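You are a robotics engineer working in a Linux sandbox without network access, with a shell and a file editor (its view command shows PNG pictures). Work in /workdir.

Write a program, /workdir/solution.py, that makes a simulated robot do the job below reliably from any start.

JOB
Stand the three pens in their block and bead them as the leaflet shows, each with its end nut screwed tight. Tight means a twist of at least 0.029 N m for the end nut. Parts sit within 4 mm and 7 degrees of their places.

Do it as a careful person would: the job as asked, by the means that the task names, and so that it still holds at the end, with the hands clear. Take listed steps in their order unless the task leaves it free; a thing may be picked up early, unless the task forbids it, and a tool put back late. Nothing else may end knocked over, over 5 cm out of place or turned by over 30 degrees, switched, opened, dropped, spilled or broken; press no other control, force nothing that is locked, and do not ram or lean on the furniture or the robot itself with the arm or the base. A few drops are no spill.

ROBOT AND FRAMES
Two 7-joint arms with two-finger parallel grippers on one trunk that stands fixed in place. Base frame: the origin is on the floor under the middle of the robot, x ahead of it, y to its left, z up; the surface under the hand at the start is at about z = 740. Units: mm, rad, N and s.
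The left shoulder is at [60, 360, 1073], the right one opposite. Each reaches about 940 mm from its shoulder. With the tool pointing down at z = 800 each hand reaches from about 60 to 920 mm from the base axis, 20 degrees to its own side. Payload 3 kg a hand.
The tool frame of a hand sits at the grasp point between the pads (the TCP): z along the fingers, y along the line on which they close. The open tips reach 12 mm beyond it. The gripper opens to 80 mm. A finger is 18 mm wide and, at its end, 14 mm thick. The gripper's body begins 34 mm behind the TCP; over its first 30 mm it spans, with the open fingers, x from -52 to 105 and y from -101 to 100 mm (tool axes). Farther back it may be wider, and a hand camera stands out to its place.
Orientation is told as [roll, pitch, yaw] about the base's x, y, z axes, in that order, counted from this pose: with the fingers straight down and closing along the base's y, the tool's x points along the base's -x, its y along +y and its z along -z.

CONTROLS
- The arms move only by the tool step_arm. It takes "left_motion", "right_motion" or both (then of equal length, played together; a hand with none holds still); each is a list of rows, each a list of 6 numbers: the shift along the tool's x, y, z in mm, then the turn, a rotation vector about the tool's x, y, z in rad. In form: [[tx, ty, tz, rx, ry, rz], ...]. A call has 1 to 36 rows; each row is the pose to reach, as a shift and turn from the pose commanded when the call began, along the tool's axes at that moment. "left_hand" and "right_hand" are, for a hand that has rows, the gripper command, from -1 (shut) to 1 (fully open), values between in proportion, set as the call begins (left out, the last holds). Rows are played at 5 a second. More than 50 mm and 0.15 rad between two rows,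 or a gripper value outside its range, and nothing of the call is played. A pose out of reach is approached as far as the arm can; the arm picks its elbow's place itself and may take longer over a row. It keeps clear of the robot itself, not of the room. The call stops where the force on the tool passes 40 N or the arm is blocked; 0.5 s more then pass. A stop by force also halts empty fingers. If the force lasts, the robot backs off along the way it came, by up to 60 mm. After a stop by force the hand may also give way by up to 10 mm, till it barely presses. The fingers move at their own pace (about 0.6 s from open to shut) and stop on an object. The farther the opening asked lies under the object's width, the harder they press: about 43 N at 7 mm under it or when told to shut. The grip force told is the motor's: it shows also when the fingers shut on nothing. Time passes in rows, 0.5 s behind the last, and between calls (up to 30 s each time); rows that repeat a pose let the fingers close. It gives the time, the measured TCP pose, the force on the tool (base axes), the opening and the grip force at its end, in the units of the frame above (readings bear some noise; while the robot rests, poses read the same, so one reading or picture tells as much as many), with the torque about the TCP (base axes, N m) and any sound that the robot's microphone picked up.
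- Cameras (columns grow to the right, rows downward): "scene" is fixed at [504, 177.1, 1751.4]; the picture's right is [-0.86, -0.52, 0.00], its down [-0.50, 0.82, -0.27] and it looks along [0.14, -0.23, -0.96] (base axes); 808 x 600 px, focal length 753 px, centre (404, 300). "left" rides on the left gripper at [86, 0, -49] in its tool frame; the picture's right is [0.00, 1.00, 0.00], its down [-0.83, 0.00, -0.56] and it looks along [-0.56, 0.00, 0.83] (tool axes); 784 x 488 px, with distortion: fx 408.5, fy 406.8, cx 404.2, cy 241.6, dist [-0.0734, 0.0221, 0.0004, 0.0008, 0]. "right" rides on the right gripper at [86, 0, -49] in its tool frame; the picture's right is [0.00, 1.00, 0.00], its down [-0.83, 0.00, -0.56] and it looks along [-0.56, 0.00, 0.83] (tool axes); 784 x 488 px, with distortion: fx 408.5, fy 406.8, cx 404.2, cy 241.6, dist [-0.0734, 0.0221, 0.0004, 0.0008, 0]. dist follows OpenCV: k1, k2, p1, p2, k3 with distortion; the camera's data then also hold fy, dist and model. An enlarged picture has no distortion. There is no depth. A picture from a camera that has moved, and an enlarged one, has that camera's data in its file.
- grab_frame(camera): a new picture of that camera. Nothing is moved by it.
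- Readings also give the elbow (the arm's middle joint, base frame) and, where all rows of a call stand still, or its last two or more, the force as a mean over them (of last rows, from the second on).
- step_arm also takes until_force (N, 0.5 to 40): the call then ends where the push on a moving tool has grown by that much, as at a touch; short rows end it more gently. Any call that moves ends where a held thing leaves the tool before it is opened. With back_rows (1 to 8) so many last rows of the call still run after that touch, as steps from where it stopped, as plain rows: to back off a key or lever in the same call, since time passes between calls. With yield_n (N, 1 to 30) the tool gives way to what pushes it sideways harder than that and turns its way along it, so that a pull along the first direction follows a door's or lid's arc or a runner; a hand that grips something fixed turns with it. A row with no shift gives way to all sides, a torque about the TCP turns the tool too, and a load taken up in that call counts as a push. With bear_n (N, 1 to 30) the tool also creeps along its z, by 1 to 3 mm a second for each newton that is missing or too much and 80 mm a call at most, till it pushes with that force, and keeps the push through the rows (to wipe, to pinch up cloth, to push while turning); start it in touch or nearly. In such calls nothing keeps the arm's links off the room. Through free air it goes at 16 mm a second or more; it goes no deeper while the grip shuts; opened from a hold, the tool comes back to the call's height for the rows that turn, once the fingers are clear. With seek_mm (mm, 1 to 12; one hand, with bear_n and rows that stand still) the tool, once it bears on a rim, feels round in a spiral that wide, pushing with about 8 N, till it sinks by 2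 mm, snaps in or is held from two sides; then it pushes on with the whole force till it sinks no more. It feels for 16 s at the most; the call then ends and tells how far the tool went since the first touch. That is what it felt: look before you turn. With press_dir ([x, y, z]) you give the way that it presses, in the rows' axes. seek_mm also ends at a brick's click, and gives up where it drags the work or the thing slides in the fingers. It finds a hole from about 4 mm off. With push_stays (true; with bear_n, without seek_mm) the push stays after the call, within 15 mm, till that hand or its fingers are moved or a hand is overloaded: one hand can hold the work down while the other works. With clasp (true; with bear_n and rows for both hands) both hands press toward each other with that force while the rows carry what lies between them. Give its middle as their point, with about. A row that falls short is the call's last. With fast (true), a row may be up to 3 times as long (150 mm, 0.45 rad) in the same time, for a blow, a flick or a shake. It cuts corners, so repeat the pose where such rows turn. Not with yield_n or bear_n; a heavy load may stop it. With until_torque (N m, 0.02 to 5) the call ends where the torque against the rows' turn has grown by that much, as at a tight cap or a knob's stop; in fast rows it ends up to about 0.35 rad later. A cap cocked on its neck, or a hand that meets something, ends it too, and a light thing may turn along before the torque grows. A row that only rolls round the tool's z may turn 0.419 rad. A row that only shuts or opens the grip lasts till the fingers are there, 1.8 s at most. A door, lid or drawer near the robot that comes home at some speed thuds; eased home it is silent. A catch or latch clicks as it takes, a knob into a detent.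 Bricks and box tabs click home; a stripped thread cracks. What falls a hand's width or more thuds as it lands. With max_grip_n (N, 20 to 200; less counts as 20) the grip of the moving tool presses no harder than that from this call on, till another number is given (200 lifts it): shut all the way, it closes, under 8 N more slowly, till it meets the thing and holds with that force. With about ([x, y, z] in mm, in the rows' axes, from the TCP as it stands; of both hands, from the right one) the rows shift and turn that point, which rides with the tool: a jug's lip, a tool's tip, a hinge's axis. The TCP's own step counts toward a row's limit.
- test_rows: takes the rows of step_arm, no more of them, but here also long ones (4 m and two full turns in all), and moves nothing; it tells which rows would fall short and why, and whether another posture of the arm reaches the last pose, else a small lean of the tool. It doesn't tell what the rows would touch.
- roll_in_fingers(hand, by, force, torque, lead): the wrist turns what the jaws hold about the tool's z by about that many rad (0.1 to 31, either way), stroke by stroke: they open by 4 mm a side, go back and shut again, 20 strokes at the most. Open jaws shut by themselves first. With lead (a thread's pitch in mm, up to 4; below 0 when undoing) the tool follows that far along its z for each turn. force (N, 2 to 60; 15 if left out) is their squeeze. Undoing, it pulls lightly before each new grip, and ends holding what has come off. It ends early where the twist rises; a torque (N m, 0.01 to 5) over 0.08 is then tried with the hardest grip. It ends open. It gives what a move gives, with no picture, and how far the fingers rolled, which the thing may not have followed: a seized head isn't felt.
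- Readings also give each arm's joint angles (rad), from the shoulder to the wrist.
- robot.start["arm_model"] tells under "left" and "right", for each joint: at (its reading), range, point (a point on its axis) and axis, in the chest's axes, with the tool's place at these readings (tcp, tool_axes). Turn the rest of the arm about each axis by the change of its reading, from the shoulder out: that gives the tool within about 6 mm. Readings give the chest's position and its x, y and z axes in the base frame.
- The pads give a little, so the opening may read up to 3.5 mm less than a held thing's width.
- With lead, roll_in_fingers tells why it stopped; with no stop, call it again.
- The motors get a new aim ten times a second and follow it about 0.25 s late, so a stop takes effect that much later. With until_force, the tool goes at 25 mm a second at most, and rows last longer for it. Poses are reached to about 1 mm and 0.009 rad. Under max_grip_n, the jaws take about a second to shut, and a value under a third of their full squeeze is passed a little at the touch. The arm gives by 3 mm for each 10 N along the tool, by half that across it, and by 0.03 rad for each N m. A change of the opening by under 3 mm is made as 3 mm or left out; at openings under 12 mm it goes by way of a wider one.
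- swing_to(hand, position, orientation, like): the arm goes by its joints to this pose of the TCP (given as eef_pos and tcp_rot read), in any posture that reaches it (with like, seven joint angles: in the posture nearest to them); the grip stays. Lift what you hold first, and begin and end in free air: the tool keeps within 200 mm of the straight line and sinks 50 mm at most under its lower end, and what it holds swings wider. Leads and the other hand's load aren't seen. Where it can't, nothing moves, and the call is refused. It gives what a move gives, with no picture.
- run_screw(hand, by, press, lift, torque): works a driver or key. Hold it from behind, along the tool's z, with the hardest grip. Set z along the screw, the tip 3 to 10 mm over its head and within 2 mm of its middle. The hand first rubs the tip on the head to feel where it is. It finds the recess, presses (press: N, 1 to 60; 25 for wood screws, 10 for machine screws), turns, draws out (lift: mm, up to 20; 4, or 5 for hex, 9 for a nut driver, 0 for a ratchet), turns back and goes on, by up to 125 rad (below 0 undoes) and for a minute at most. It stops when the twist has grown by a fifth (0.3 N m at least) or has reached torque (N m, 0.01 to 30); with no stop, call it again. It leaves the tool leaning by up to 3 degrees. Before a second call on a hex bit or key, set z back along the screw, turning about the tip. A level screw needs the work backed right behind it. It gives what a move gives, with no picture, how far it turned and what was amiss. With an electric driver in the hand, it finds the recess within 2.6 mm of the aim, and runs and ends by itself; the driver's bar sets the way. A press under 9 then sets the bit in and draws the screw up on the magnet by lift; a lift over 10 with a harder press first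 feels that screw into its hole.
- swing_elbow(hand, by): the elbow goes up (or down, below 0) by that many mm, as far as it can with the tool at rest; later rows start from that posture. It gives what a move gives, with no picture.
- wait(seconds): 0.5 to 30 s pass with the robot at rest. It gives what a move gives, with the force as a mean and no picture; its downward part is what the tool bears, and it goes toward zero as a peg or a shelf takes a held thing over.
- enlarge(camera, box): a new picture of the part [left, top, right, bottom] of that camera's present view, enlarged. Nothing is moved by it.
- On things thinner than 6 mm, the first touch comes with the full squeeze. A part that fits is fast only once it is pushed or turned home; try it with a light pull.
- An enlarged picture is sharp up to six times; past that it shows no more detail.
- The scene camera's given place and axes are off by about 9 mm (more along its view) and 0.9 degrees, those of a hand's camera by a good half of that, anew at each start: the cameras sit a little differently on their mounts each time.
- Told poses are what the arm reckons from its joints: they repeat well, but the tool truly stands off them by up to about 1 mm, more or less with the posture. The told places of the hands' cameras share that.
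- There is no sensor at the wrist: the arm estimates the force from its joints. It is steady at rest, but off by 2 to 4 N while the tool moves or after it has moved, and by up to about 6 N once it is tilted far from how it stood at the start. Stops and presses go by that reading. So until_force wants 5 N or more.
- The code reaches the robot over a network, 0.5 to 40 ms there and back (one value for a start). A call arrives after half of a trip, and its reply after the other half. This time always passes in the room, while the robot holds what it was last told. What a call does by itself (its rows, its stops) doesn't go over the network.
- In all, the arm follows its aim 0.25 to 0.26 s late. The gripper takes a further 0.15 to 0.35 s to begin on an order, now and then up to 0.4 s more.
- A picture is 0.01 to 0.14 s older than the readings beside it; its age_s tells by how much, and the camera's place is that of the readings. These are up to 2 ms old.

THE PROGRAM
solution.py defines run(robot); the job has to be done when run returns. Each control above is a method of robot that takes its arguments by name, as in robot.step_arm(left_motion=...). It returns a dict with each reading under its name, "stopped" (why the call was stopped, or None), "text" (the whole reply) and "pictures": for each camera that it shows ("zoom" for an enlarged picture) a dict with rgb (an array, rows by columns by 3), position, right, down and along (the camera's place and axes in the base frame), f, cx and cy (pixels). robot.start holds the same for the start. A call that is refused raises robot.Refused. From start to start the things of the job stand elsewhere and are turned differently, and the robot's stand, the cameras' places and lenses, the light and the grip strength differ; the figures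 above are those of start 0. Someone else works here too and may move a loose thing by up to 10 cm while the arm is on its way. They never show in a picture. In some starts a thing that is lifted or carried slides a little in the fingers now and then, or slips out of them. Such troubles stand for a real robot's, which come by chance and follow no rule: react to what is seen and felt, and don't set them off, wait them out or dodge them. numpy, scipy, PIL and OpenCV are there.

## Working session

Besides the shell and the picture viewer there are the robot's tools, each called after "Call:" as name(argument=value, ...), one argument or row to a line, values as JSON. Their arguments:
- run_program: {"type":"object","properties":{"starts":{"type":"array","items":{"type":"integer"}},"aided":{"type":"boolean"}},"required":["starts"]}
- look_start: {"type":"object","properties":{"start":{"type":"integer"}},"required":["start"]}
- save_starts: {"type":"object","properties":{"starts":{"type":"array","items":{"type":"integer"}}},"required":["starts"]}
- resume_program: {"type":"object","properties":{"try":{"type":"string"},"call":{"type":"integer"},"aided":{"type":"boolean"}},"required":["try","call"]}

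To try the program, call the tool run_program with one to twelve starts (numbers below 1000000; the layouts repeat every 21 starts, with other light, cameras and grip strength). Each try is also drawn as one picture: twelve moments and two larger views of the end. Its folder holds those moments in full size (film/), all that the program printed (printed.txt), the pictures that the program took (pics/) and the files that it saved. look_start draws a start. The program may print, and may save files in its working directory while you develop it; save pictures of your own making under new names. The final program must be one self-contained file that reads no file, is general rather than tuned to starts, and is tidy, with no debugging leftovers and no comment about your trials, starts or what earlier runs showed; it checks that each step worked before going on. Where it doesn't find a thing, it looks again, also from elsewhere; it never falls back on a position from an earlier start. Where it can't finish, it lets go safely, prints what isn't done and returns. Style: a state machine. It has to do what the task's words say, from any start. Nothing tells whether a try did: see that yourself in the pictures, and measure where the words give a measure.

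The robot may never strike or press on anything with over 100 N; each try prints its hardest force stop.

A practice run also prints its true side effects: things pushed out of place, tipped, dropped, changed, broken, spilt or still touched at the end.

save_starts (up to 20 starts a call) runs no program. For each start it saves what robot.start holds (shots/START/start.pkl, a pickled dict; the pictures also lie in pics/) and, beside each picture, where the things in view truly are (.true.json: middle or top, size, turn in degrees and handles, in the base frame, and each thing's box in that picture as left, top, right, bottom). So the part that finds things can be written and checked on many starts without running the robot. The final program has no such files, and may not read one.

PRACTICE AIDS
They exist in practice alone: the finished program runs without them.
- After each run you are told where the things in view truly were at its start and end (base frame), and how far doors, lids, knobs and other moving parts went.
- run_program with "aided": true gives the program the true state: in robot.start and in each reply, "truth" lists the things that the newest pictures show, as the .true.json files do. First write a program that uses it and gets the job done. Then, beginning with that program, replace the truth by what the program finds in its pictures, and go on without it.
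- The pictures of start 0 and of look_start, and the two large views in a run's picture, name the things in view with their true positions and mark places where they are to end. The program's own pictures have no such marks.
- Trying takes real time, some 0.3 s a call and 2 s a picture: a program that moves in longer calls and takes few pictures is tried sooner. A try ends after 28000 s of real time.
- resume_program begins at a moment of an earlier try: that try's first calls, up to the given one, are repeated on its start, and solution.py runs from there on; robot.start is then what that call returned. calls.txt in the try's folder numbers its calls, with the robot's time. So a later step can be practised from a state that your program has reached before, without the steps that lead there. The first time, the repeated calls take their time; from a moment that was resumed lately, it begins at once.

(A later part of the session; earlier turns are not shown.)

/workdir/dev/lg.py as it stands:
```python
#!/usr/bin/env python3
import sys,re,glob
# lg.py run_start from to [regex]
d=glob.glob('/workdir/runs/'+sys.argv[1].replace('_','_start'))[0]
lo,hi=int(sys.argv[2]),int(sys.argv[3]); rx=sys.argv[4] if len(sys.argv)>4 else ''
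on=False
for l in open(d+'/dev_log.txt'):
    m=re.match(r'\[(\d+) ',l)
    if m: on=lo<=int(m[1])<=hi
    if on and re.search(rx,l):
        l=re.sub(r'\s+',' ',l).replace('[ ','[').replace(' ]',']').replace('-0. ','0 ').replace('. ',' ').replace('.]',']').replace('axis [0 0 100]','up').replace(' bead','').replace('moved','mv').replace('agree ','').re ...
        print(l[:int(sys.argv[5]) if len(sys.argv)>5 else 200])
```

Call:
resume_program(
  try="runs/031_start1",
  call=202,
  aided=true,
)

```text
start 1: the program ran to its end; ended at 319 s after 27 calls; force stops 0; side effects: none; picture: runs/037_start1/film.png
truly, at the start (base frame, mm): pen block middle [734.0, 130.0, 763.0], turned -179.0 degrees; pink pen middle [665.0, 296.0, 759.0], turned -89.0 degrees; white round bead middle [620.0, -401.0, 750.0], turned 119.0 degrees; red diamond bead middle [711.0, -132.0, 758.0], turned -160.0 degrees; yellow round bead middle [785.0, -16.0, 750.0], turned 64.0 degrees; teal pen middle [666.0, 245.0, 759.0], turned -89.0 degrees; blue barrel bead middle [599.0, -266.0, 759.0], turned -86.0 degrees; white diamond bead middle [651.0, 46.0, 750.0], turned 147.0 degrees; green round bead middle [806.0, -68.0, 750.0], turned 139.0 degrees; black pen middle [663.0, 346.0, 759.0], turned -89.0 degrees; orange round bead middle [837.0, -380.0, 750.0], turned -174.0 degrees; purple barrel bead middle [828.0, -136.0, 750.0], turned 33.0 degrees; pink diamond bead middle [605.0, -220.0, 758.0], turned -103.0 degrees; end nut middle [654.0, -231.0, 756.0], turned -103.0 degrees; end nut middle [693.0, -197.0, 754.0], turned -130.0 degrees; end nut middle [692.0, -290.0, 756.0], turned -103.0 degrees
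truly, at the end (base frame, mm): pen block middle [734.0, 130.0, 763.0], turned -179.0 degrees; pink pen middle [665.0, 296.0, 759.0], turned -89.0 degrees; red diamond bead middle [710.0, -123.0, 758.0], turned -152.0 degrees; yellow round bead middle [785.0, -16.0, 750.0], turned 64.0 degrees; teal pen middle [666.0, 245.0, 759.0], turned -89.0 degrees; blue barrel bead middle [624.0, -274.0, 759.0], turned -78.0 degrees; white diamond bead middle [651.0, 46.0, 750.0], turned 147.0 degrees; green round bead middle [806.0, -68.0, 750.0], turned 139.0 degrees; black pen middle [663.0, 346.0, 759.0], turned -89.0 degrees; orange round bead middle [837.0, -380.0, 750.0], turned -174.0 degrees; purple barrel bead middle [828.0, -136.0, 750.0], turned 33.0 degrees; pink diamond bead middle [621.0, -228.0, 758.0], turned -95.0 degrees; end nut middle [670.0, -232.0, 756.0], turned -95.0 degrees; end nut middle [700.0, -195.0, 755.0], turned -124.0 degrees; end nut middle [715.0, -285.0, 756.0], turned -96.0 degrees; bead board middle [673.0, -209.0, 748.0], turned -96.0 degrees
```

```bash
cd /workdir && python3 dev/lg.py 037_1 0 2000 '' 330 | tail -60; cat dev/exp.py; cat dev/resume.txt
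```

```text
[209 296s] fit 1 [656.4 -202 740] mv [-0.9 3.7 -0] az 79.6 share 0.66 
[209 296s] loc 1 [656.4 -202 744.2] mv [-2.9 5.7 -0] up 0.85 | board err [-0.6 3 -3.8] t 0 
[210 296s] loc 1 [597.9 -266.4 759.1] mv [-0.5 -0.4 0] up 0.91 | blue barrel err [-1.1 -0.4 1.1] t 1 
[210 296s] rad [82.4 -56.7 0] along [99 -14.1 0] span 56.229646125696725 [619.3 -269.4 769.3] [[-14.1 -97.3 -18.4] 
 [-99 13.9 2.6] 
 [0 18.6 -98.3]] 
[216 304s] None 
[217 304s] down [619.3 -269.5 769.6] w 65.4 [('blue', [599.0, -266.0, 758.0], 1), ('pink', [603.0, -219.0, 758.0], 0), ('bead', [657.0, -205.0, 748.0], 0)] 
[218 308s] grip 54.0 
[218 308s] ['right_ft_force: [1.3, 1.1, 0.6]', 'right_grip_force: 14.2'] 
[219 308s] squeeze 50 [619.6 -269.4 770] w 54.0 [('blue', [599.0, -266.0, 758.0], 5), ('pink', [601.0, -220.0, 758.0], 0), ('bead', [655.0, -205.0, 748.0], 0)] 
[220 312s] grip 43.9 
[220 312s] ['right_ft_force: [1.1, 1.3, 6.2]', 'right_grip_force: 0.0'] 
[221 312s] squeeze 44 [619.9 -268.9 772.6] w 43.9 [('blue', [606.0, -266.0, 759.0], 8), ('pink', [608.0, -220.0, 758.0], 0), ('bead', [661.0, -205.0, 748.0], 0)] 
[222 314s] grip 39.4 
[222 314s] ['right_ft_force: [-0.6, 0.9, 7.1]', 'right_grip_force: 7.5'] 
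[223 314s] squeeze 38 [619.4 -268.7 772.8] w 39.4 [('blue', [606.0, -265.0, 759.0], 10), ('pink', [606.0, -219.0, 758.0], 0), ('bead', [660.0, -205.0, 748.0], 0)] 
[224 316s] grip 35.9 
[224 316s] ['right_ft_force: [-1.1, 1.5, 7.4]', 'right_grip_force: 5.8'] 
[225 316s] squeeze 34 [619.1 -268.7 773.2] w 35.9 [('blue', [607.0, -266.0, 759.0], 10), ('pink', [607.0, -220.0, 758.0], 0), ('bead', [661.0, -205.0, 748.0], 0)] 
[227 318s] open [619 -268.8 772.8] w 65.5 [('blue', [624.0, -273.0, 759.0], 9), ('pink', [621.0, -226.0, 758.0], 0), ('bead', [673.0, -208.0, 748.0], 0)] 
[228 319s] off right [619.3 -269.4 829.3] by [0.2 -1.1 -2.9] way [0.3 -0.6 56.5] {} q4 2.01 ['right_ft_force: [0.5, 1.0, -0.5]'] 
[229 319s] up [619.5 -270.5 826.4] w 65.5 [('blue', [624.0, -274.0, 759.0], 8), ('pink', [621.0, -228.0, 758.0], 0), ('bead', [673.0, -209.0, 748.0], 0)] 
_S['verbose']=False
L,Rr=job.left,job.right
T=job.table; part=job.grasp.thing
def tr(tag):
    Rr.look(part.p,60)
    _log(tag,Rr.p,'w',Rr.width,[(t['name'][:4],t['centre'],t['tilt']) for t in _S['truth'] if t['name'][:4] in('blue','pink','bead') and 'pen' not in t['name']])
def ft(): return [l for l in _S['text'].split('\n') if l.startswith(('right_ft','right_grip_f'))]
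L.park()
Rr.grip(28); p0=Rr.p.copy(); Rr.go(p0+60*UP)
T.board.p,T.board.R,g=locate(SHAPES['board'],[Rr.look()],T.board.p,[T.board.R],(4,4,0),[3,3,0,0,0,0.05])
part.p,_,g=locate(SHAPES['barrel'],[Rr.look(part.p,25)],part.p,[part.R],(4,4,0),[2,2,0.3,0,0,0])
pegs=T.board.p+PEGS@T.board.R.T; peg=pegs[norm((pegs-part.p)[:,:2]).argmin()]
rad=unit(at_height(part.p-peg,0))
nb=max((q for q in pegs if 20<norm(q-peg)<60),key=lambda q:unit(q-peg)@rad)
along=unit(at_height(nb-part.p,0)); near=part.p-8.7*along; far=nb+1.5*along; span=norm((far-near)[:2])
R=turn(np.cross(UP,along)*0.187)@tool(azimuth_of(along)+270)
p=at_height((near+far)/2,748+9.5)-12*R[:,2]
_log('rad',rad*100,'along',along*100,'span',span,p,R*100)
Rr.grip(span+9); Rr.go(p+50*UP,R); Rr.go(p+20*UP,R); Rr.settle(p+20*UP); _log(Rr.move(p,R,until_force=10,pace=4)); tr('down')
for w in (span-6,span-12,span-18,span-22):
    Rr.play(np.zeros((4,6)),w,max_grip_n=200); _log(ft()); tr('squeeze %.0f'%w)
Rr.grip(span+9); tr('open'); Rr.go(p+60*UP); tr('up')
_pk.dump(_S['pics'], open('pics.pkl', 'wb'))
/workdir/runs/031_start1/states/202_lift.pkl exp
```

```bash
cd /workdir && wc -l src/*.py dev/z_dev.py && cat src/a_base.py src/b_arm.py
```

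```text
   89 src/a_base.py
  227 src/b_arm.py
  172 src/c_view.py
   99 src/d_shapes.py
  102 src/e_survey.py
  499 src/f_table.py
  617 src/g_job.py
  111 dev/z_dev.py
 1916 total
"""Stands three pens in their block, beads them as the leaflet shows and screws their end nuts tight.

Lengths are in mm in the robot's base frame. Azimuths and tilts are in degrees, other angles in rad.
"""
import copy
import itertools

import cv2
import numpy as np
from scipy.spatial.transform import Rotation

UP = np.array([0.0, 0.0, 1.0])
TABLE = 740.0


class Setback(Exception):
    """A step did not work out; the state machine looks again and retries."""


class OutOfSight(Setback):
    """No hand can bring its camera to look at a place."""


# ---------------------------------------------------------------------------------------------- geometry

def norm(v):
    return np.linalg.norm(v, axis=-1)


def unit(v):
    return v / norm(v)[..., None]


def turn(vector):
    """Rotation matrix of a rotation vector."""
    return cv2.Rodrigues(np.asarray(vector, float))[0]


def turn_between(first, second):
    """Rotation vector from one orientation to another, in the axes of the first."""
    return Rotation.from_matrix(first.T @ second).as_rotvec()


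def heading(azimuth):
    return np.array([np.cos(np.radians(azimuth)), np.sin(np.radians(azimuth)), 0.0])


def azimuth_of(v):
    return np.degrees(np.arctan2(v[1], v[0]))


def wrapped(degrees):
    return (degrees + 180) % 360 - 180


def at_height(point, z):
    return np.array([point[0], point[1], z])


def tool(azimuth, tilt=0.0):
    """Tool axes with the camera's side toward the azimuth and the fingers leaning that way by the tilt."""
    return turn(UP * np.radians(azimuth)) @ turn([0, -np.radians(tilt), 0]) @ np.diag([1.0, -1.0, -1.0])


def attitude(R):
    """The azimuth and tilt of tool axes."""
    return azimuth_of(R[:, 1]) + 90, np.degrees(np.arctan2(R[2, 0], -R[2, 2]))


def is_level(R):
    """Whether tool axes have the fingers nearer to level than to pointing down."""
    return R[2, 2] > -0.5


def distance_to_line(points, start, end):
    """Distances from points to a stretch of line."""
    share = np.clip((points - start) @ (end - start) / (norm(end - start) ** 2 + 1e-9), 0, 1)
    return norm(points - start - share[..., None] * (end - start))


def spin(axis, angles):
    """Stack of rotation matrices about the y (1) or z (2) axis."""
    i, j = (axis + 1) % 3, (axis + 2) % 3
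    out = np.zeros((len(angles), 3, 3))
    out[:, axis, axis] = 1
    out[:, i, i] = out[:, j, j] = np.cos(angles)
    out[:, j, i], out[:, i, j] = np.sin(angles), -np.sin(angles)
    return out


# -------------------------------------------------------------------------------------------------- arms

LEVEL = tool(180)                                   # the orientation that reads as [0, 0, 0]
UPPER_ARM = np.array([82.5, 0.0, 316.0])            # link vectors: shoulder to elbow, elbow to wrist, wrist to TCP
FOREARM = np.array([-82.5, 0.0, 384.0])
WRIST_TO_TCP = np.array([-88.0, 0.0, 207.0])
CAMERA_PLACE = np.array([86.0, 0.0, -49.0])         # nominal camera mount in the tool frame
CAMERA_AXES = unit(np.array([[0, 1, 0], [-0.827, 0, -0.562], [-0.562, 0, 0.827]])).T
MOUNT_SPREAD = np.array([6, 6, 10, 0.015, 0.015, 0.015, 0.005])
SAFE_Z, SWING_Z = 935.0, 1020.0                     # TCP heights for straight moves and for swings over the pens


class Arm:
    """One arm: its latest readings, its postures and its moves."""

    def __init__(self, robot, side):
        model = robot.start["arm_model"][side]
        self.robot, self.side = robot, side
        self.sign = 1 if side == "left" else -1
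        self.limits = np.array(model["range"])
        self.shoulder = np.add(robot.start["chest position"], model["point"][0])
        self.home = np.array([480.0, self.sign * 480.0, 1050.0])
        self.mount = np.zeros(7)                    # true camera against the told one: shift, turn and focal length
        self.gains = np.ones(3)                     # its camera's colour balance
        self.calibrated = False
        self.load = None                            # the Grasp with which it carries something
        self.shunned = []                           # poses that it failed to get to
        self.read(robot.start)

    def read(self, reply):
        self.p = np.array(reply[self.side + "_eef_pos"])
        self.R = Rotation.from_euler("xyz", reply[self.side + "_tcp_rot"]).as_matrix() @ LEVEL
        self.joints = np.array(reply[self.side + "_joint angles"])
        self.width = reply[self.side + "_gripper_width"]
        return reply

    def postures(self, p, R):
        """All postures for a tool pose: rows of seven joint angles, the elbow and the wrist."""
        q7 = np.linspace(*self.limits[6], 160)
        r6 = R @ spin(2, self.sign * q7)
        wrist = p - r6 @ WRIST_TO_TCP
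        span = wrist - self.shoulder
        upper, fore = norm(UPPER_ARM), norm(FOREARM)
        cosine = (norm(span) ** 2 - upper ** 2 - fore ** 2) / (2 * upper * fore)
        q4 = np.arccos(UPPER_ARM @ FOREARM / upper / fore) + np.arccos(np.clip(cosine, -1, 1))
        span4 = spin(1, -q4) @ UPPER_ARM + FOREARM
        span6 = np.einsum("nji,nj->ni", r6, span)
        ratio = span4[:, 2] / np.hypot(span6[:, 0], span6[:, 2])
        solvable = (np.abs(cosine) < 1) & (np.abs(ratio) < 1)
        found = []
        for flip in (1, -1):
            q6 = np.arctan2(-span6[:, 0], span6[:, 2]) + flip * np.arccos(np.clip(ratio, -1, 1))
            q6 = (q6 + np.pi / 2) % (2 * np.pi) - np.pi / 2
            span5 = np.einsum("nij,nj->ni", spin(1, q6), span6)
            q5 = np.arctan2(-span5[:, 1] * span4[:, 0], span5[:, 0] * span4[:, 0])
            r3 = r6 @ spin(1, -q6) @ spin(2, -q5) @ spin(1, -q4)
            for lean in (1, -1):
                q1 = np.arctan2(lean * r3[:, 1, 2], lean * r3[:, 0, 2])
                q2 = lean * np.arccos(np.clip(r3[:, 2, 2], -1, 1))
                q3 = np.arctan2(lean * r3[:, 2, 1], -lean * r3[:, 2, 0])
                mirror = -self.sign
                found.append(np.c_[mirror * q1, q2, mirror * q3, q4, mirror * q5, q6, q7,
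                                   self.shoulder + r3 @ UPPER_ARM, wrist][solvable])
        return np.vstack(found)

    def posture(self, p, R, near=None):
        """The easiest posture for a tool pose (or the one nearest to a given one) and its strain, or None."""
        rows = self.postures(p, R)
        room = np.minimum(rows[:, :7] - self.limits[:, 0], self.limits[:, 1] - rows[:, :7])
        room[:, 3] = np.minimum(room[:, 3], rows[:, 3] - 0.56)
        usable = (room.min(axis=1) > 0.08) & (rows[:, 9] > self.shoulder[2] - 30)
        usable &= (np.abs(rows[:, 4]) < 1.9) | is_level(R)      # the wrist flips over only for a level hand
        if not usable.any():
            return None, np.inf
        rows, room = rows[usable], room[usable]
        strain = rows[:, 2] ** 2 + 0.3 * rows[:, 4] ** 2 + (0.1 / room).sum(axis=1)
        best = np.argmin(strain if near is None else norm(rows[:, :7] - near[:7]))
        return rows[best], strain[best]

    def links(self, p, R, posture):
        """The middle lines of the arm's thick parts, from the hand's flange to the elbow."""
        axes = R @ turn([0, 0, self.sign * posture[6]]) @ turn([0, -posture[5], 0])
        wrist, along, bulge = posture[10:13], axes[:, 2], -self.sign * 75 * axes[:, 1]
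        flange = p - WRIST_TO_TCP[2] * R[:, 2]
        return [(p - 150 * R[:, 2], flange), (flange, wrist), (wrist, wrist - FOREARM[2] * along),
                (wrist, wrist + bulge), (wrist + bulge, wrist - 250 * along)]

    def play(self, rows, opening=None, **options):
        options[self.side + "_motion"] = np.asarray(rows, float).tolist()
        if opening is not None:
            options[self.side + "_hand"] = float(np.clip(opening / 40 - 1, -1, 1))
        return self.read(self.robot.step_arm(**options))["stopped"]

    def move(self, p, R=None, pace=40.0, rest=0, **options):
        """Straight move to a pose, at so many mm a row. Returns why it was stopped, or None."""
        while True:
            way = np.r_[self.R.T @ (p - self.p), np.zeros(3) if R is None else turn_between(self.R, R)]
            count = int(max(norm(way[:3]) / pace, norm(way[3:]) / 0.14)) + 1
            shares = np.r_[np.arange(1, count + 1) / count, np.ones(rest)]
            stopped = self.play(np.outer(shares[:36], way), **options)
            if stopped or len(shares) <= 36:
                return stopped

    def is_at(self, p, R):
        return norm(self.p - p) < 4 and norm(turn_between(self.R, R)) < 0.04

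    def go(self, p, R=None, **options):
        """A move through free air, which has to arrive."""
        R = self.R if R is None else R
        stopped = self.move(p, R, **options)
        if not stopped and not self.is_at(p, R):
            stopped = self.move(p, R, rest=2)
        if stopped or not self.is_at(p, R):
            self.shunned += [] if stopped and self.load else [(p, R)]
            raise Setback(f"the {self.side} arm did not get to {np.round(p)}: {stopped or 'it fell short'}")

    def settle(self, p):
        """Takes out what is left of the position error."""
        for tolerance in (0.3, 0.5, 0.9):
            if norm(self.p - p) > tolerance:
                self.go(p, rest=1)

    def grip(self, opening, **options):
        if abs(self.width - opening) > 3:
            self.play(np.zeros((2, 6)), opening, **options)

    def roll(self, angle):
        """Turns the tool about its own z."""
        count = int(abs(angle) / 0.41) + 1
        if self.play(np.outer(np.arange(1, count + 1) / count, [0, 0, 0, 0, 0, angle])):
            raise Setback(f"the {self.side} wrist was stopped in its turn")

    def aloft(self, p, R, back=0):
        """A position at swinging height where the elbow is well bent: over p or nearer to the shoulder."""
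        for nearer in range(back, back + 200, 15):
            high = at_height(p - nearer * heading(azimuth_of(p - self.shoulder)), max(p[2], SWING_Z))
            posture = self.posture(high, R)[0]
            if posture is not None and posture[3] > 1.1:
                return high
        return at_height(p, max(p[2], SWING_Z))

    def swing(self, p, R):
        """Goes to a pose by the joints. Returns False where the robot finds no way."""
        posture = self.posture(p, R)[0]
        if posture is None:
            return False
        angles = Rotation.from_matrix(R @ LEVEL.T).as_euler("xyz")
        try:
            reply = self.read(self.robot.swing_to(hand=self.side, position=p.tolist(), orientation=angles.tolist(),
                                                  like=posture[:7].tolist()))
        except self.robot.Refused:
            return False
        if reply["stopped"]:
            raise Setback(f"the {self.side} arm was stopped in its swing: {reply['stopped']}")
        return True

    def rise(self):
        if self.p[2] < SAFE_Z - 2:
            self.go(at_height(self.p, SAFE_Z))

    def travel(self, p, R):
        """Goes up, swings by the joints and comes down on a pose."""
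        goal = self.posture(p, R)[0]
        if goal is None:
            raise Setback(f"the {self.side} arm can't reach {np.round(p)}")
        self.rise()
        if np.abs(goal[:7] - self.joints).max() > 0.7:
            if self.p[2] < SWING_Z - 5:
                self.go(self.aloft(self.p, self.R))
            if not any(self.swing(self.aloft(p, R, back), R) for back in (0, 70)):
                halfway = np.array([560.0, self.sign * 200.0, SWING_Z + 30])
                self.swing(halfway, self.R)
                if not any(self.swing(place, R) for place in (halfway, self.home)):
                    raise Setback(f"the {self.side} arm finds no way to {np.round(p)}")
                self.swing(self.aloft(p, R, 30), R)
        if p[2] < SAFE_Z and norm(self.p[:2] - p[:2]) + 100 * norm(turn_between(self.R, R)) > 6:
            self.go(at_height(p, SAFE_Z), R)
        self.go(p, R, rest=1)

    def courses(self, p, R):
        """Lists of poses that lead to a pose, turning on the way, last or first, the way the wrist has room for."""
        start, goal = at_height(self.p, p[2]), self.posture(p, R)[0]
        (azimuth, tilt), (last_azimuth, last_tilt) = attitude(self.R), attitude(R)
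        about = azimuth_of(p - self.shoulder) - azimuth_of(start - self.shoulder)
        about += 0 if goal is None else self.sign * np.degrees(goal[6] - self.joints[6])
        about += wrapped(last_azimuth - azimuth - about)
        shares = np.linspace(0, 1, int(abs(about) / 70) + 2)
        turns = [tool(azimuth + share * about, tilt + share * (last_tilt - tilt)) for share in shares]
        yield [(start + share * (p - start), Q) for share, Q in zip(shares, turns)]
        yield [(start, turns[0])] + [(p, Q) for Q in turns]
        yield [(start, Q) for Q in turns] + [(p, R)]

    def park(self):
        if norm(self.p - self.home) > 20:
            self.travel(self.home, LEVEL)

    def aim(self, target, R, distance):
        """TCP position from which the camera looks straight at a target."""
        return target - R @ (CAMERA_PLACE + distance * CAMERA_AXES[:, 2])

    def look(self, points=None, margin=12.0):
        """An undistorted picture: the whole view, or enlarged around some points."""
        size = np.array(self.robot.start["pictures"][self.side]["rgb"].shape[1::-1])
        low, high = np.zeros(2), size
        if points is not None:
            lens = self.robot.start["pictures"][self.side]
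            seen = (np.atleast_2d(points) - self.p - self.R @ (CAMERA_PLACE + CAMERA_AXES @ self.mount[:3]))
            seen = seen @ self.R @ CAMERA_AXES @ turn(self.mount[3:6])
            depth = np.maximum(seen[:, 2:], 20)
            slope = seen[:, :2] / depth
            slope *= 1 + lens["dist"][0] * np.minimum(norm(slope)[:, None], 1.2) ** 2
            corners = np.r_[slope - margin / depth, slope + margin / depth] * lens["f"] + [lens["cx"], lens["cy"]]
            half = size / 2 * np.clip((np.ptp(corners, axis=0) / size).max(), 1 / 6, 1)
            middle = np.clip((corners.min(axis=0) + corners.max(axis=0)) / 2, half, size - half)
            low, high = middle - half, middle + half
        reply = self.robot.enlarge(camera=self.side, box=[int(v) for v in (*low, *high)])
        return View(reply["pictures"]["zoom"], self)

    def stereo(self, p, R, baseline, points, margin=12.0):
        """Two pictures of some points, from both sides of a pose."""
        views = []
        for side in (-1, 1):
            if norm(self.p - p - side * baseline * R[:, 1]) > 3:
                self.go(p + side * baseline * R[:, 1], R, rest=1)
            views.append(self.look(points, margin))
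        return views
```

```bash
cd /workdir && cat src/c_view.py src/d_shapes.py src/e_survey.py
```

```text
# ---------------------------------------------------------------------------------------------- pictures

class View:
    """A picture together with the pose of the hand that took it."""

    def __init__(self, picture, arm):
        self.arm, self.rgb, self.told_f = arm, picture["rgb"], picture["f"]
        self.centre = np.array([picture["cx"], picture["cy"]]) - 0.5
        self.size = np.array(self.rgb.shape[1::-1])
        self.told = Rotation.from_matrix(np.c_[picture["right"], picture["down"], picture["along"]]).as_matrix()
        self.p, self.R, self.opening = arm.p, self.told @ CAMERA_AXES.T, arm.width
        self.images, self.fields = {}, {}

    @property
    def f(self):
        return self.told_f * (1 + self.arm.mount[6])

    @property
    def axes(self):
        return self.told @ turn(self.arm.mount[3:6])

    @property
    def eye(self):
        return self.p + self.R @ CAMERA_PLACE + self.told @ self.arm.mount[:3]

    def project(self, points):
        seen = (points - self.eye) @ self.axes
        return seen[..., :2] / np.maximum(seen[..., 2:], 5) * self.f + self.centre

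    def onto(self, pixels, z):
        """Where the rays of pixels meet the height z."""
        rays = np.insert((pixels - self.centre) / self.f, 2, 1, axis=-1) @ self.axes.T
        return self.eye + rays * ((z - self.eye[2]) / rays[..., 2:])

    def scale(self, point):
        """Pixels per mm at a point."""
        return self.f / np.maximum((point - self.eye) @ self.axes[:, 2], 5)

    def shows(self, points):
        """Which points lie inside the picture and not behind the hand's own fingers."""
        pixels = self.project(points)
        free = ((pixels > 4) & (pixels < self.size - 4)).all(axis=-1)
        eye, local = (self.eye - self.p) @ self.R, (points - self.p) @ self.R
        for x in (11.0, 0.0, -11.0):
            share = (x - eye[0]) / np.minimum(local[..., :1] - eye[0], -1e-6)
            cross = eye + share * (local - eye)
            beside = np.abs(cross[..., 1]) - self.opening / 2
            free &= ~((share[..., 0] < 1) & (cross[..., 2] < 15) & (beside > -3) & (beside < 23 - 0.5 * cross[..., 2]))
        return free

    def colours(self, points):
        """The balanced colours in which points show."""
        return sample(self.rgb, self.project(points)) * np.float32(self.arm.gains)

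    def image(self, blur):
        """The picture on a scale of even noise, blurred by about so many pixels."""
        blur = 2 ** (round(2 * np.log2(max(blur, 0.7))) / 2)
        if blur not in self.images:
            self.images[blur] = cv2.GaussianBlur(np.sqrt(self.rgb + np.float32(4)), (0, 0), blur)
        return self.images[blur]

    def edge_field(self, blur):
        """Per pixel, the doubled angle of the edge there as a vector of length 0 (no edge) to 1."""
        blur = 2 ** (round(2 * np.log2(max(blur, 0.7))) / 2)
        if blur not in self.fields:
            dx, dy = (cv2.Sobel(self.image(blur), cv2.CV_32F, k, 1 - k) for k in (1, 0))
            xx, yy, xy = (cv2.transform(a * b, np.ones((1, 3))) for a, b in ((dx, dx), (dy, dy), (dx, dy)))
            floor = 6 * np.median((xx + yy)[::4, ::4]) + 0.5 / blur ** 2
            self.fields[blur] = np.float32(np.dstack([xx - yy, 2 * xy]) / (xx + yy + floor)[..., None])
        return self.fields[blur]


def sample(image, pixels):
    """Values of an image at an array of pixel positions."""
    count = pixels.size // 2
    flat = np.zeros((count // 1024 + 1, 1024, 2), np.float32)
    flat.reshape(-1, 2)[:count] = pixels.reshape(-1, 2)
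    values = cv2.remap(image, flat, None, cv2.INTER_LINEAR, borderMode=cv2.BORDER_REPLICATE)
    return values.reshape((-1,) + image.shape[2:])[:count].reshape(pixels.shape[:-1] + image.shape[2:])


# ------------------------------------------------------------------------------------------------ shapes

def lathe(profile, count=24):
    """Points of a solid of revolution about z, from (radius, height) pairs."""
    angles = np.arange(count) * 2 * np.pi / count
    return np.vstack([np.c_[r * np.cos(angles), r * np.sin(angles), np.full(count, z)] for r, z in profile])


def cuboid(x, y, z):
    return np.array(list(itertools.product(x, y, z)), float)


class Shape:
    """Convex solids, whose outlines show, and rims: circles that show from the side (+z or -z) they face."""

    def __init__(self, solids, rims=(), step=1.0):
        self.solids, self.rims, self.step = solids, rims, step
        self.corners = cuboid(*zip(np.vstack(solids).min(axis=0), np.vstack(solids).max(axis=0)))
        self.middle = self.corners.mean(axis=0)

    def outline(self, view, p, R):
        """Points on the edges that the view should show, and their outward normals in the picture."""
        facing = unit(view.eye - p) @ R[:, 2]
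        points, normals = [], []
        for piece in self.solids + [rim for rim, side in self.rims if side * facing > 0.3]:
            placed = piece @ R.T + p
            pixels = view.project(placed)
            start = cv2.convexHull(pixels.astype(np.float32), returnPoints=False).ravel()
            end = np.roll(start, -1)
            edge = pixels[end] - pixels[start]
            length = norm(edge) / view.scale((placed[start] + placed[end]) / 2) + 1e-6
            total = np.cumsum(length)
            along = np.arange(self.step / 2, total[-1], self.step)
            i = np.searchsorted(total, along)
            share = ((total[i] - along) / length[i])[:, None]
            points.append(placed[start[i]] * share + placed[end[i]] * (1 - share))
            normals.append(unit(np.c_[edge[i, 1], -edge[i, 0]]))
        points, normals = np.vstack(points), np.vstack(normals)
        shown = view.shows(points)
        return points[shown], normals[shown]


def find_edges(view, points, normals, reach, tint=None):
    """Offsets (mm) along the normals to the strongest edges; with a tint, to where that tint ends."""
    scale = view.scale(points)
    offsets = np.linspace(-reach, reach, 21)
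    image = view.image(np.median(scale) * reach / 8)
    line = sample(image, view.project(points)[:, None] + offsets[:, None] * (normals * scale[:, None])[:, None])
    change = line[:, 2:] - line[:, :-2]
    strength = norm(change) if tint is None else np.maximum(-change @ tint, 1e-6)
    best = np.clip((strength * (1 - 0.4 * (offsets[1:-1] / reach) ** 2)).argmax(axis=1), 1, 17)
    before, peak, after = (strength[np.arange(len(best)), best + k] for k in (-1, 0, 1))
    fine = np.clip((before - after) / (2 * np.minimum(before - 2 * peak + after, -1e-6)), -1, 1)
    return (best + fine - 9) * reach / 10


def fit(shape, views, p, R, spread, reaches, tint=None, calibrate=False):
    """Moves a shape till its outline lies on the pictures' edges.

    The spread tells how far the pose may be off: three shifts and three turns, in base axes. With calibrate, the
    camera's mount is fitted too. Returns the pose and the share of the outline that found an edge.
    """
    arm = views[0].arm
    spread = np.r_[spread, MOUNT_SPREAD * calibrate] + 1e-6
    moved = np.r_[np.zeros(6), arm.mount * calibrate]
    for reach in reaches:
        middle, slopes, offsets = p + R @ shape.middle, [np.zeros((0, 13))], [np.zeros(0)]
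        for view in views:
            points, normals = shape.outline(view, p, R)
            if len(points):
                rays = (points - view.eye) @ view.axes
                radial = (normals * rays[:, :2]).sum(axis=1)
                across = np.c_[normals, -radial / rays[:, 2]]
                outward = across @ view.axes.T
                slopes.append(np.c_[outward, np.cross(points - middle, outward), -across, -np.cross(rays, across),
                                    radial])
                offsets.append(find_edges(view, points, normals, reach, tint if reach > 1.5 else None))
        slopes, offsets = np.vstack(slopes), np.concatenate(offsets)
        step = np.zeros(13)
        for width in (reach, reach / 2, reach / 4, reach / 6):
            weight = 1 / (1 + ((offsets - slopes @ step) / width) ** 2) ** 2 / (0.1 + reach ** 2 / 4)
            step = np.linalg.solve(slopes.T @ (slopes * weight[:, None]) + np.diag(spread ** -2),
                                   slopes.T @ (weight * offsets) - moved / spread ** 2)
        moved += step
        R = turn(step[3:6]) @ R
        p = middle + step[:3] - R @ shape.middle
        if calibrate:
            arm.mount = moved[6:].copy()
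    return p, R, (np.abs(offsets - slopes @ step) < reach / 3).sum() / max(len(offsets), 20)


def match(shape, views, p, turns, span, step):
    """Tries each orientation at all shifts within a span along x, y and z; each view may be off by a step.

    Returns the best place and orientation, and how well the outline agrees with the edges there (0 to 1).
    """
    counts = np.ceil(np.divide(span, step)).astype(int)
    shifts = (np.indices(2 * counts + 1).reshape(3, -1).T - counts) * np.divide(span, np.maximum(counts, 1))
    middle, layers = p + turns[0] @ shape.middle, []
    for view in views:
        pitch = view.scale(middle) * step
        cells = (view.project(middle + shifts) - view.project(middle)) / pitch
        low = np.floor(cells.min(axis=0)) - 1
        lattice = np.indices(np.int32(np.ceil(cells.max(axis=0)) - low + 2)).T + low
        layers.append((view, view.edge_field(pitch / 2), lattice * pitch, cells - low))
    best = (-np.inf, p, turns[0], 0.0)
    for R in turns:
        totals, count = np.zeros(len(shifts)), 0
        for view, field, moves, cells in layers:
            points, normals = shape.outline(view, middle - R @ shape.middle, R)
            if len(points):
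                doubled = np.float32(np.c_[normals[:, 0] ** 2 - normals[:, 1] ** 2, 2 * normals.prod(axis=1)])
                edges = sample(field, np.float32(view.project(points)) + np.float32(moves[:, :, None]))
                scores = edges.reshape(*moves.shape[:2], -1) @ doubled.ravel()
                totals += sample(0.1 * scores + 0.9 * cv2.dilate(scores, np.ones((3, 3))), cells)
                count += len(points)
        if totals.max() - 0.3 * count > best[0]:
            place = middle + shifts[totals.argmax()] - R @ shape.middle
            best = (totals.max() - 0.3 * count, place, R, totals.max() / max(count, 20))
    return best[1:]


def locate(shape, views, p, turns, span, spread):
    """The pose of a shape that lies within a span of p in one of some orientations, and its agreement."""
    p, R, _ = match(shape, views, p, turns, span, shape.step)
    p, R, _ = fit(shape, views, p, R, spread, np.geomspace(1.5 * shape.step, 0.3 * shape.step + 0.2, 5))
    return p, R, match(shape, views, p, [R], (0, 0, 0), max(0.4, 0.4 * shape.step))[2]


def pointing(axis):
    """An orientation whose z is the given axis."""
    pivot = np.cross(UP, axis)
    return turn(unit(pivot + [1e-9, 0, 0]) * np.arctan2(norm(pivot), axis[2]))


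def bead_shape(half_profile):
    rims = [(lathe([(r, side * z)]), side) for r, z in ((2.8, 10), (1.7, 8.9)) for side in (1, -1)]
    return Shape([lathe([(r, side * z) for r, z in half_profile for side in (1, -1)])], rims, 0.8)


def slab_shape(x, y, z, rims=()):
    """A wooden slab with eased edges, standing on its origin."""
    return Shape([np.vstack([cuboid((-x, x), (-y, y), (0.9, z - 0.5)),
                             cuboid((-x, x), (0.6 - y, y - 0.6), (0.4, z))])], rims, 3.0)


def rod(start):
    return lathe([(1.0, start), (1.0, PEN_LENGTH - 0.6), (0.5, PEN_LENGTH)], 12)


HOLE_PITCH, BLOCK_SIZE, BOARD_SIZE = 70.0, np.array([210.0, 64.0, 46.0]), np.array([195.6, 151.6, 8.0])
PEGS, PEG_TOP = cuboid((-72, -24, 24, 72), (-50, 0, 50), (0,)), 17.5
CRADLE_SIZE = np.array([156.0, 96.0, 8.0])
PEN_LENGTH, BARREL_END, PEN_SEAT, HOLE_DEPTH = 148.0, 82.0, 8.0, 38.0
SEATS = (92.0, 112.0, 132.0, 151.0)                 # from the pen's tip to the middles of its beads and its nut
SHAPES = {
    "block": slab_shape(105, 32, 46, [(lathe([(5.8, 46)]) + [k * HOLE_PITCH, 0, 0], 1) for k in (-1, 0, 1)]),
    "board": slab_shape(*BOARD_SIZE / [2, 2, 1]),
    "round": bead_shape([(10.8, 0), (10.56, 2.2), (9.9, 4.25), (8.9, 6.1), (7.5, 7.7), (5.7, 9), (3.3, 10)]),
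    "diamond": bead_shape([(11.2, 1.4), (4.5, 10)]),
    "barrel": bead_shape([(8.7, 0), (8.2, 7.7), (6.5, 10)]),
    "nut": Shape([lathe([(5.8, -8), (6.5, -7.3), (6.5, 1.4), (5.3, 5.5), (2.8, 7.4), (0.3, 8)])],
                 [(lathe([(2.8, -8)]), -1)], 0.5),
    "pen": Shape([lathe([(0.6, -1), (4.6, 11), (5.5, 18), (5.5, BARREL_END)]), rod(BARREL_END)],
                 [(lathe([(5.5, BARREL_END)]), 1)], 1.5),
    "collar": Shape([lathe([(5.5, BARREL_END - 4), (5.5, BARREL_END)], 48), lathe([(1, BARREL_END), (1, 104)], 12)],
                    [(lathe([(5.5, BARREL_END)], 48), 1)], 0.5),
}

LEANS = [turn(lean) for lean in sorted(cuboid(range(-4, 5), range(-4, 5), (0,)) * 0.015, key=norm)[:57]]


def resting_turns(kind):
    """The orientations other than upright in which a bead or nut can lie."""
    if kind == "nut":
        return [pointing(heading(a)) for a in range(0, 360, 10)]
    index = np.arange(8, 330)
    heights = 1 - index / 330
    return [pointing(heading(137.508 * i) * np.sqrt(1 - z * z) + z * UP) for i, z in zip(index, heights)]


def recognise(kind, views, p):
    """The pose of a bead or nut near a place, however it lies, and its agreement."""
    shape, turns = SHAPES[kind], resting_turns(kind)
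    p, R, _ = match(shape, views, p, [np.eye(3)] + turns[::1 if kind == "nut" else 9], (11, 11, 8), shape.step)
    p, R, _ = match(shape, views, p, [np.eye(3)] + turns, (1.2, 1.2, 1.6), 0.45)
    swivel = [0, 0, 0] if R[2, 2] > 0.99 else [0, 0, 0.2] if kind == "nut" else [0.1, 0.1, 0.1]
    return locate(shape, views, p, [R], (0, 0, 0), [1, 1, 2] + swivel)



# ------------------------------------------------------------------------------------- the table from above

CELL = 2.0
GRID = np.stack(np.meshgrid(np.arange(480, 1060, CELL), np.arange(-600, 600, CELL), indexing="ij"), axis=-1)
TABLE_COLOUR = np.array([126.0, 141.0, 155.0])
COLOURS = {                                         # ranges of hue, saturation and value under even light
    "red": (345, 12, 0.5, 1, 40, 999), "orange": (13, 36, 0.62, 1, 105, 999), "yellow": (42, 70, 0.55, 1, 60, 999),
    "green": (90, 160, 0.3, 1, 30, 999), "teal": (165, 198, 0.45, 1, 40, 999), "blue": (205, 238, 0.48, 1, 50, 999),
    "purple": (242, 295, 0.3, 1, 35, 999), "pink": (305, 352, 0.22, 0.62, 70, 999), "black": (0, 360, 0, 0.5, 0, 55),
    "white": (0, 360, 0, 0.16, 135, 999), "pale": (0, 360, 0, 0.22, 45, 999), "dark": (0, 360, 0, 1, 0, 60),
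    "wood": (5, 48, 0.25, 1, 0, 999), "dark wood": (0, 45, 0.2, 0.62, 30, 112),
    "light wood": (22, 48, 0.25, 0.62, 95, 999), "table": (185, 225, 0.08, 0.35, 50, 215),
}


def balance(views):
    """Gains for red, green and blue that give the table its usual colour."""
    points = np.insert(GRID[60:200:6, 120:480:6], 2, TABLE, axis=-1)
    seen = np.vstack([sample(view.rgb, view.project(points))[view.shows(points)] for view in views]).astype(float)
    blueness = (seen[:, 2] - seen[:, 0]) / (seen.sum(axis=1) + 1)
    return TABLE_COLOUR / np.median(seen[np.abs(blueness - np.percentile(blueness, 70)) < 0.03], axis=0)


def coloured(rgb, colour):
    """Which pixels of a balanced picture have a colour."""
    hsv = cv2.cvtColor(rgb.reshape(-1, 1, 3).astype(np.float32), cv2.COLOR_RGB2HSV).reshape(rgb.shape)
    first, last, dullest, purest, darkest, brightest = COLOURS[colour]
    hue = (hsv[..., 0] - first) % 360 <= (last - first) % 360.001
    return hue & (hsv[..., 1] >= dullest) & (hsv[..., 1] <= purest) & (hsv[..., 2] >= darkest) & (hsv[..., 2] <= brightest)


def has_colour(views, centre, colour):
    """Whether most of a small patch around a point shows in a colour."""
    patch = centre + cuboid(*[(-3, -1, 1, 3)] * 3)
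    wanted = {"white": "pale", "black": "dark"}.get(colour, colour)      # allows for shade and reflections
    return colour == "steel" or np.mean([coloured(view.colours(patch), wanted) for view in views]) > 0.4


def cell_of(point):
    return tuple(np.clip(np.round((point[:2] - GRID[0, 0]) / CELL).astype(int), 0, np.array(GRID.shape[:2]) - 1))


def depth_in(mask):
    """Per cell, the distance to the nearest one outside a mask."""
    return cv2.distanceTransform(np.pad(np.uint8(mask), 1), cv2.DIST_L2, 5)[1:-1, 1:-1] * CELL


def main_hull(mask, least):
    """The convex hull of the largest patch in a mask, leaving out what is narrower than least."""
    size = int(least / CELL) | 1
    opened = cv2.morphologyEx(np.uint8(mask), cv2.MORPH_OPEN, np.ones((size, size)))
    count, labels, stats, _ = cv2.connectedComponentsWithStats(opened)
    hull = np.zeros_like(opened)
    if count > 1:
        patch = cv2.findNonZero(np.uint8(labels == 1 + stats[1:, cv2.CC_STAT_AREA].argmax()))
        cv2.fillConvexPoly(hull, cv2.convexHull(patch), 1)
    return hull > 0


class Chart:
    """Several views laid over each other on a level grid at some height; the nearer ones count more."""

    def __init__(self, views, z):
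        points = np.insert(GRID, 2, z, axis=-1)
        self.layers = [view.colours(points) for view in views]
        weights = np.float32([view.shows(points) * (300 / norm(points - view.eye)) ** 4 for view in views])
        self.weights = weights / (weights.sum(axis=0) + 1e-6)
        self.seen = self.weights.sum(axis=0)

    def share(self, *colours):
        """Per cell, the share of the views that show it in one of some colours."""
        return sum(weight * coloured(layer, colour)
                   for weight, layer in zip(self.weights, self.layers) for colour in colours)


def find_bar(share, length, width, rim, step=5):
    """Centre, azimuth and score of the best rectangle with none of the colour in a rim around it."""
    reach = int((np.hypot(length, width) / 2 + rim) / CELL) + 1
    offsets = np.stack(np.mgrid[-reach:reach + 1, -reach:reach + 1], axis=-1) * CELL
    best = (None, 0.0, -np.inf)
    for azimuth in range(-90, 90, step):
        outside = (np.abs(offsets @ turn(UP * np.radians(azimuth))[:2, :2]) - [length / 2, width / 2]).max(axis=-1)
        inner, outer = outside < 0, (outside > CELL) & (outside < CELL + rim)
        scores = cv2.filter2D(share, -1, inner / inner.sum() - outer / outer.sum(), borderType=cv2.BORDER_CONSTANT)
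        if scores.max() > best[2]:
            best = (GRID.reshape(-1, 2)[scores.argmax()], azimuth, scores.max())
    return best


def find_spots(share, radius, least):
    """Centres of the patches of about a radius, the clearest first."""
    reach = int(2.4 * radius / CELL) + 1
    distance = np.hypot(*np.mgrid[-reach:reach + 1, -reach:reach + 1]) * CELL
    inner, outer = distance < radius, (distance > 1.8 * radius) & (distance < 2.4 * radius)
    scores = cv2.filter2D(share, -1, inner / inner.sum() - 1.5 * outer / outer.sum())
    spots = []
    while scores.max() > least and len(spots) < 9:
        spots.append(GRID.reshape(-1, 2)[scores.argmax()])
        scores[norm(GRID - spots[-1]) < 16] = 0
    return spots
```

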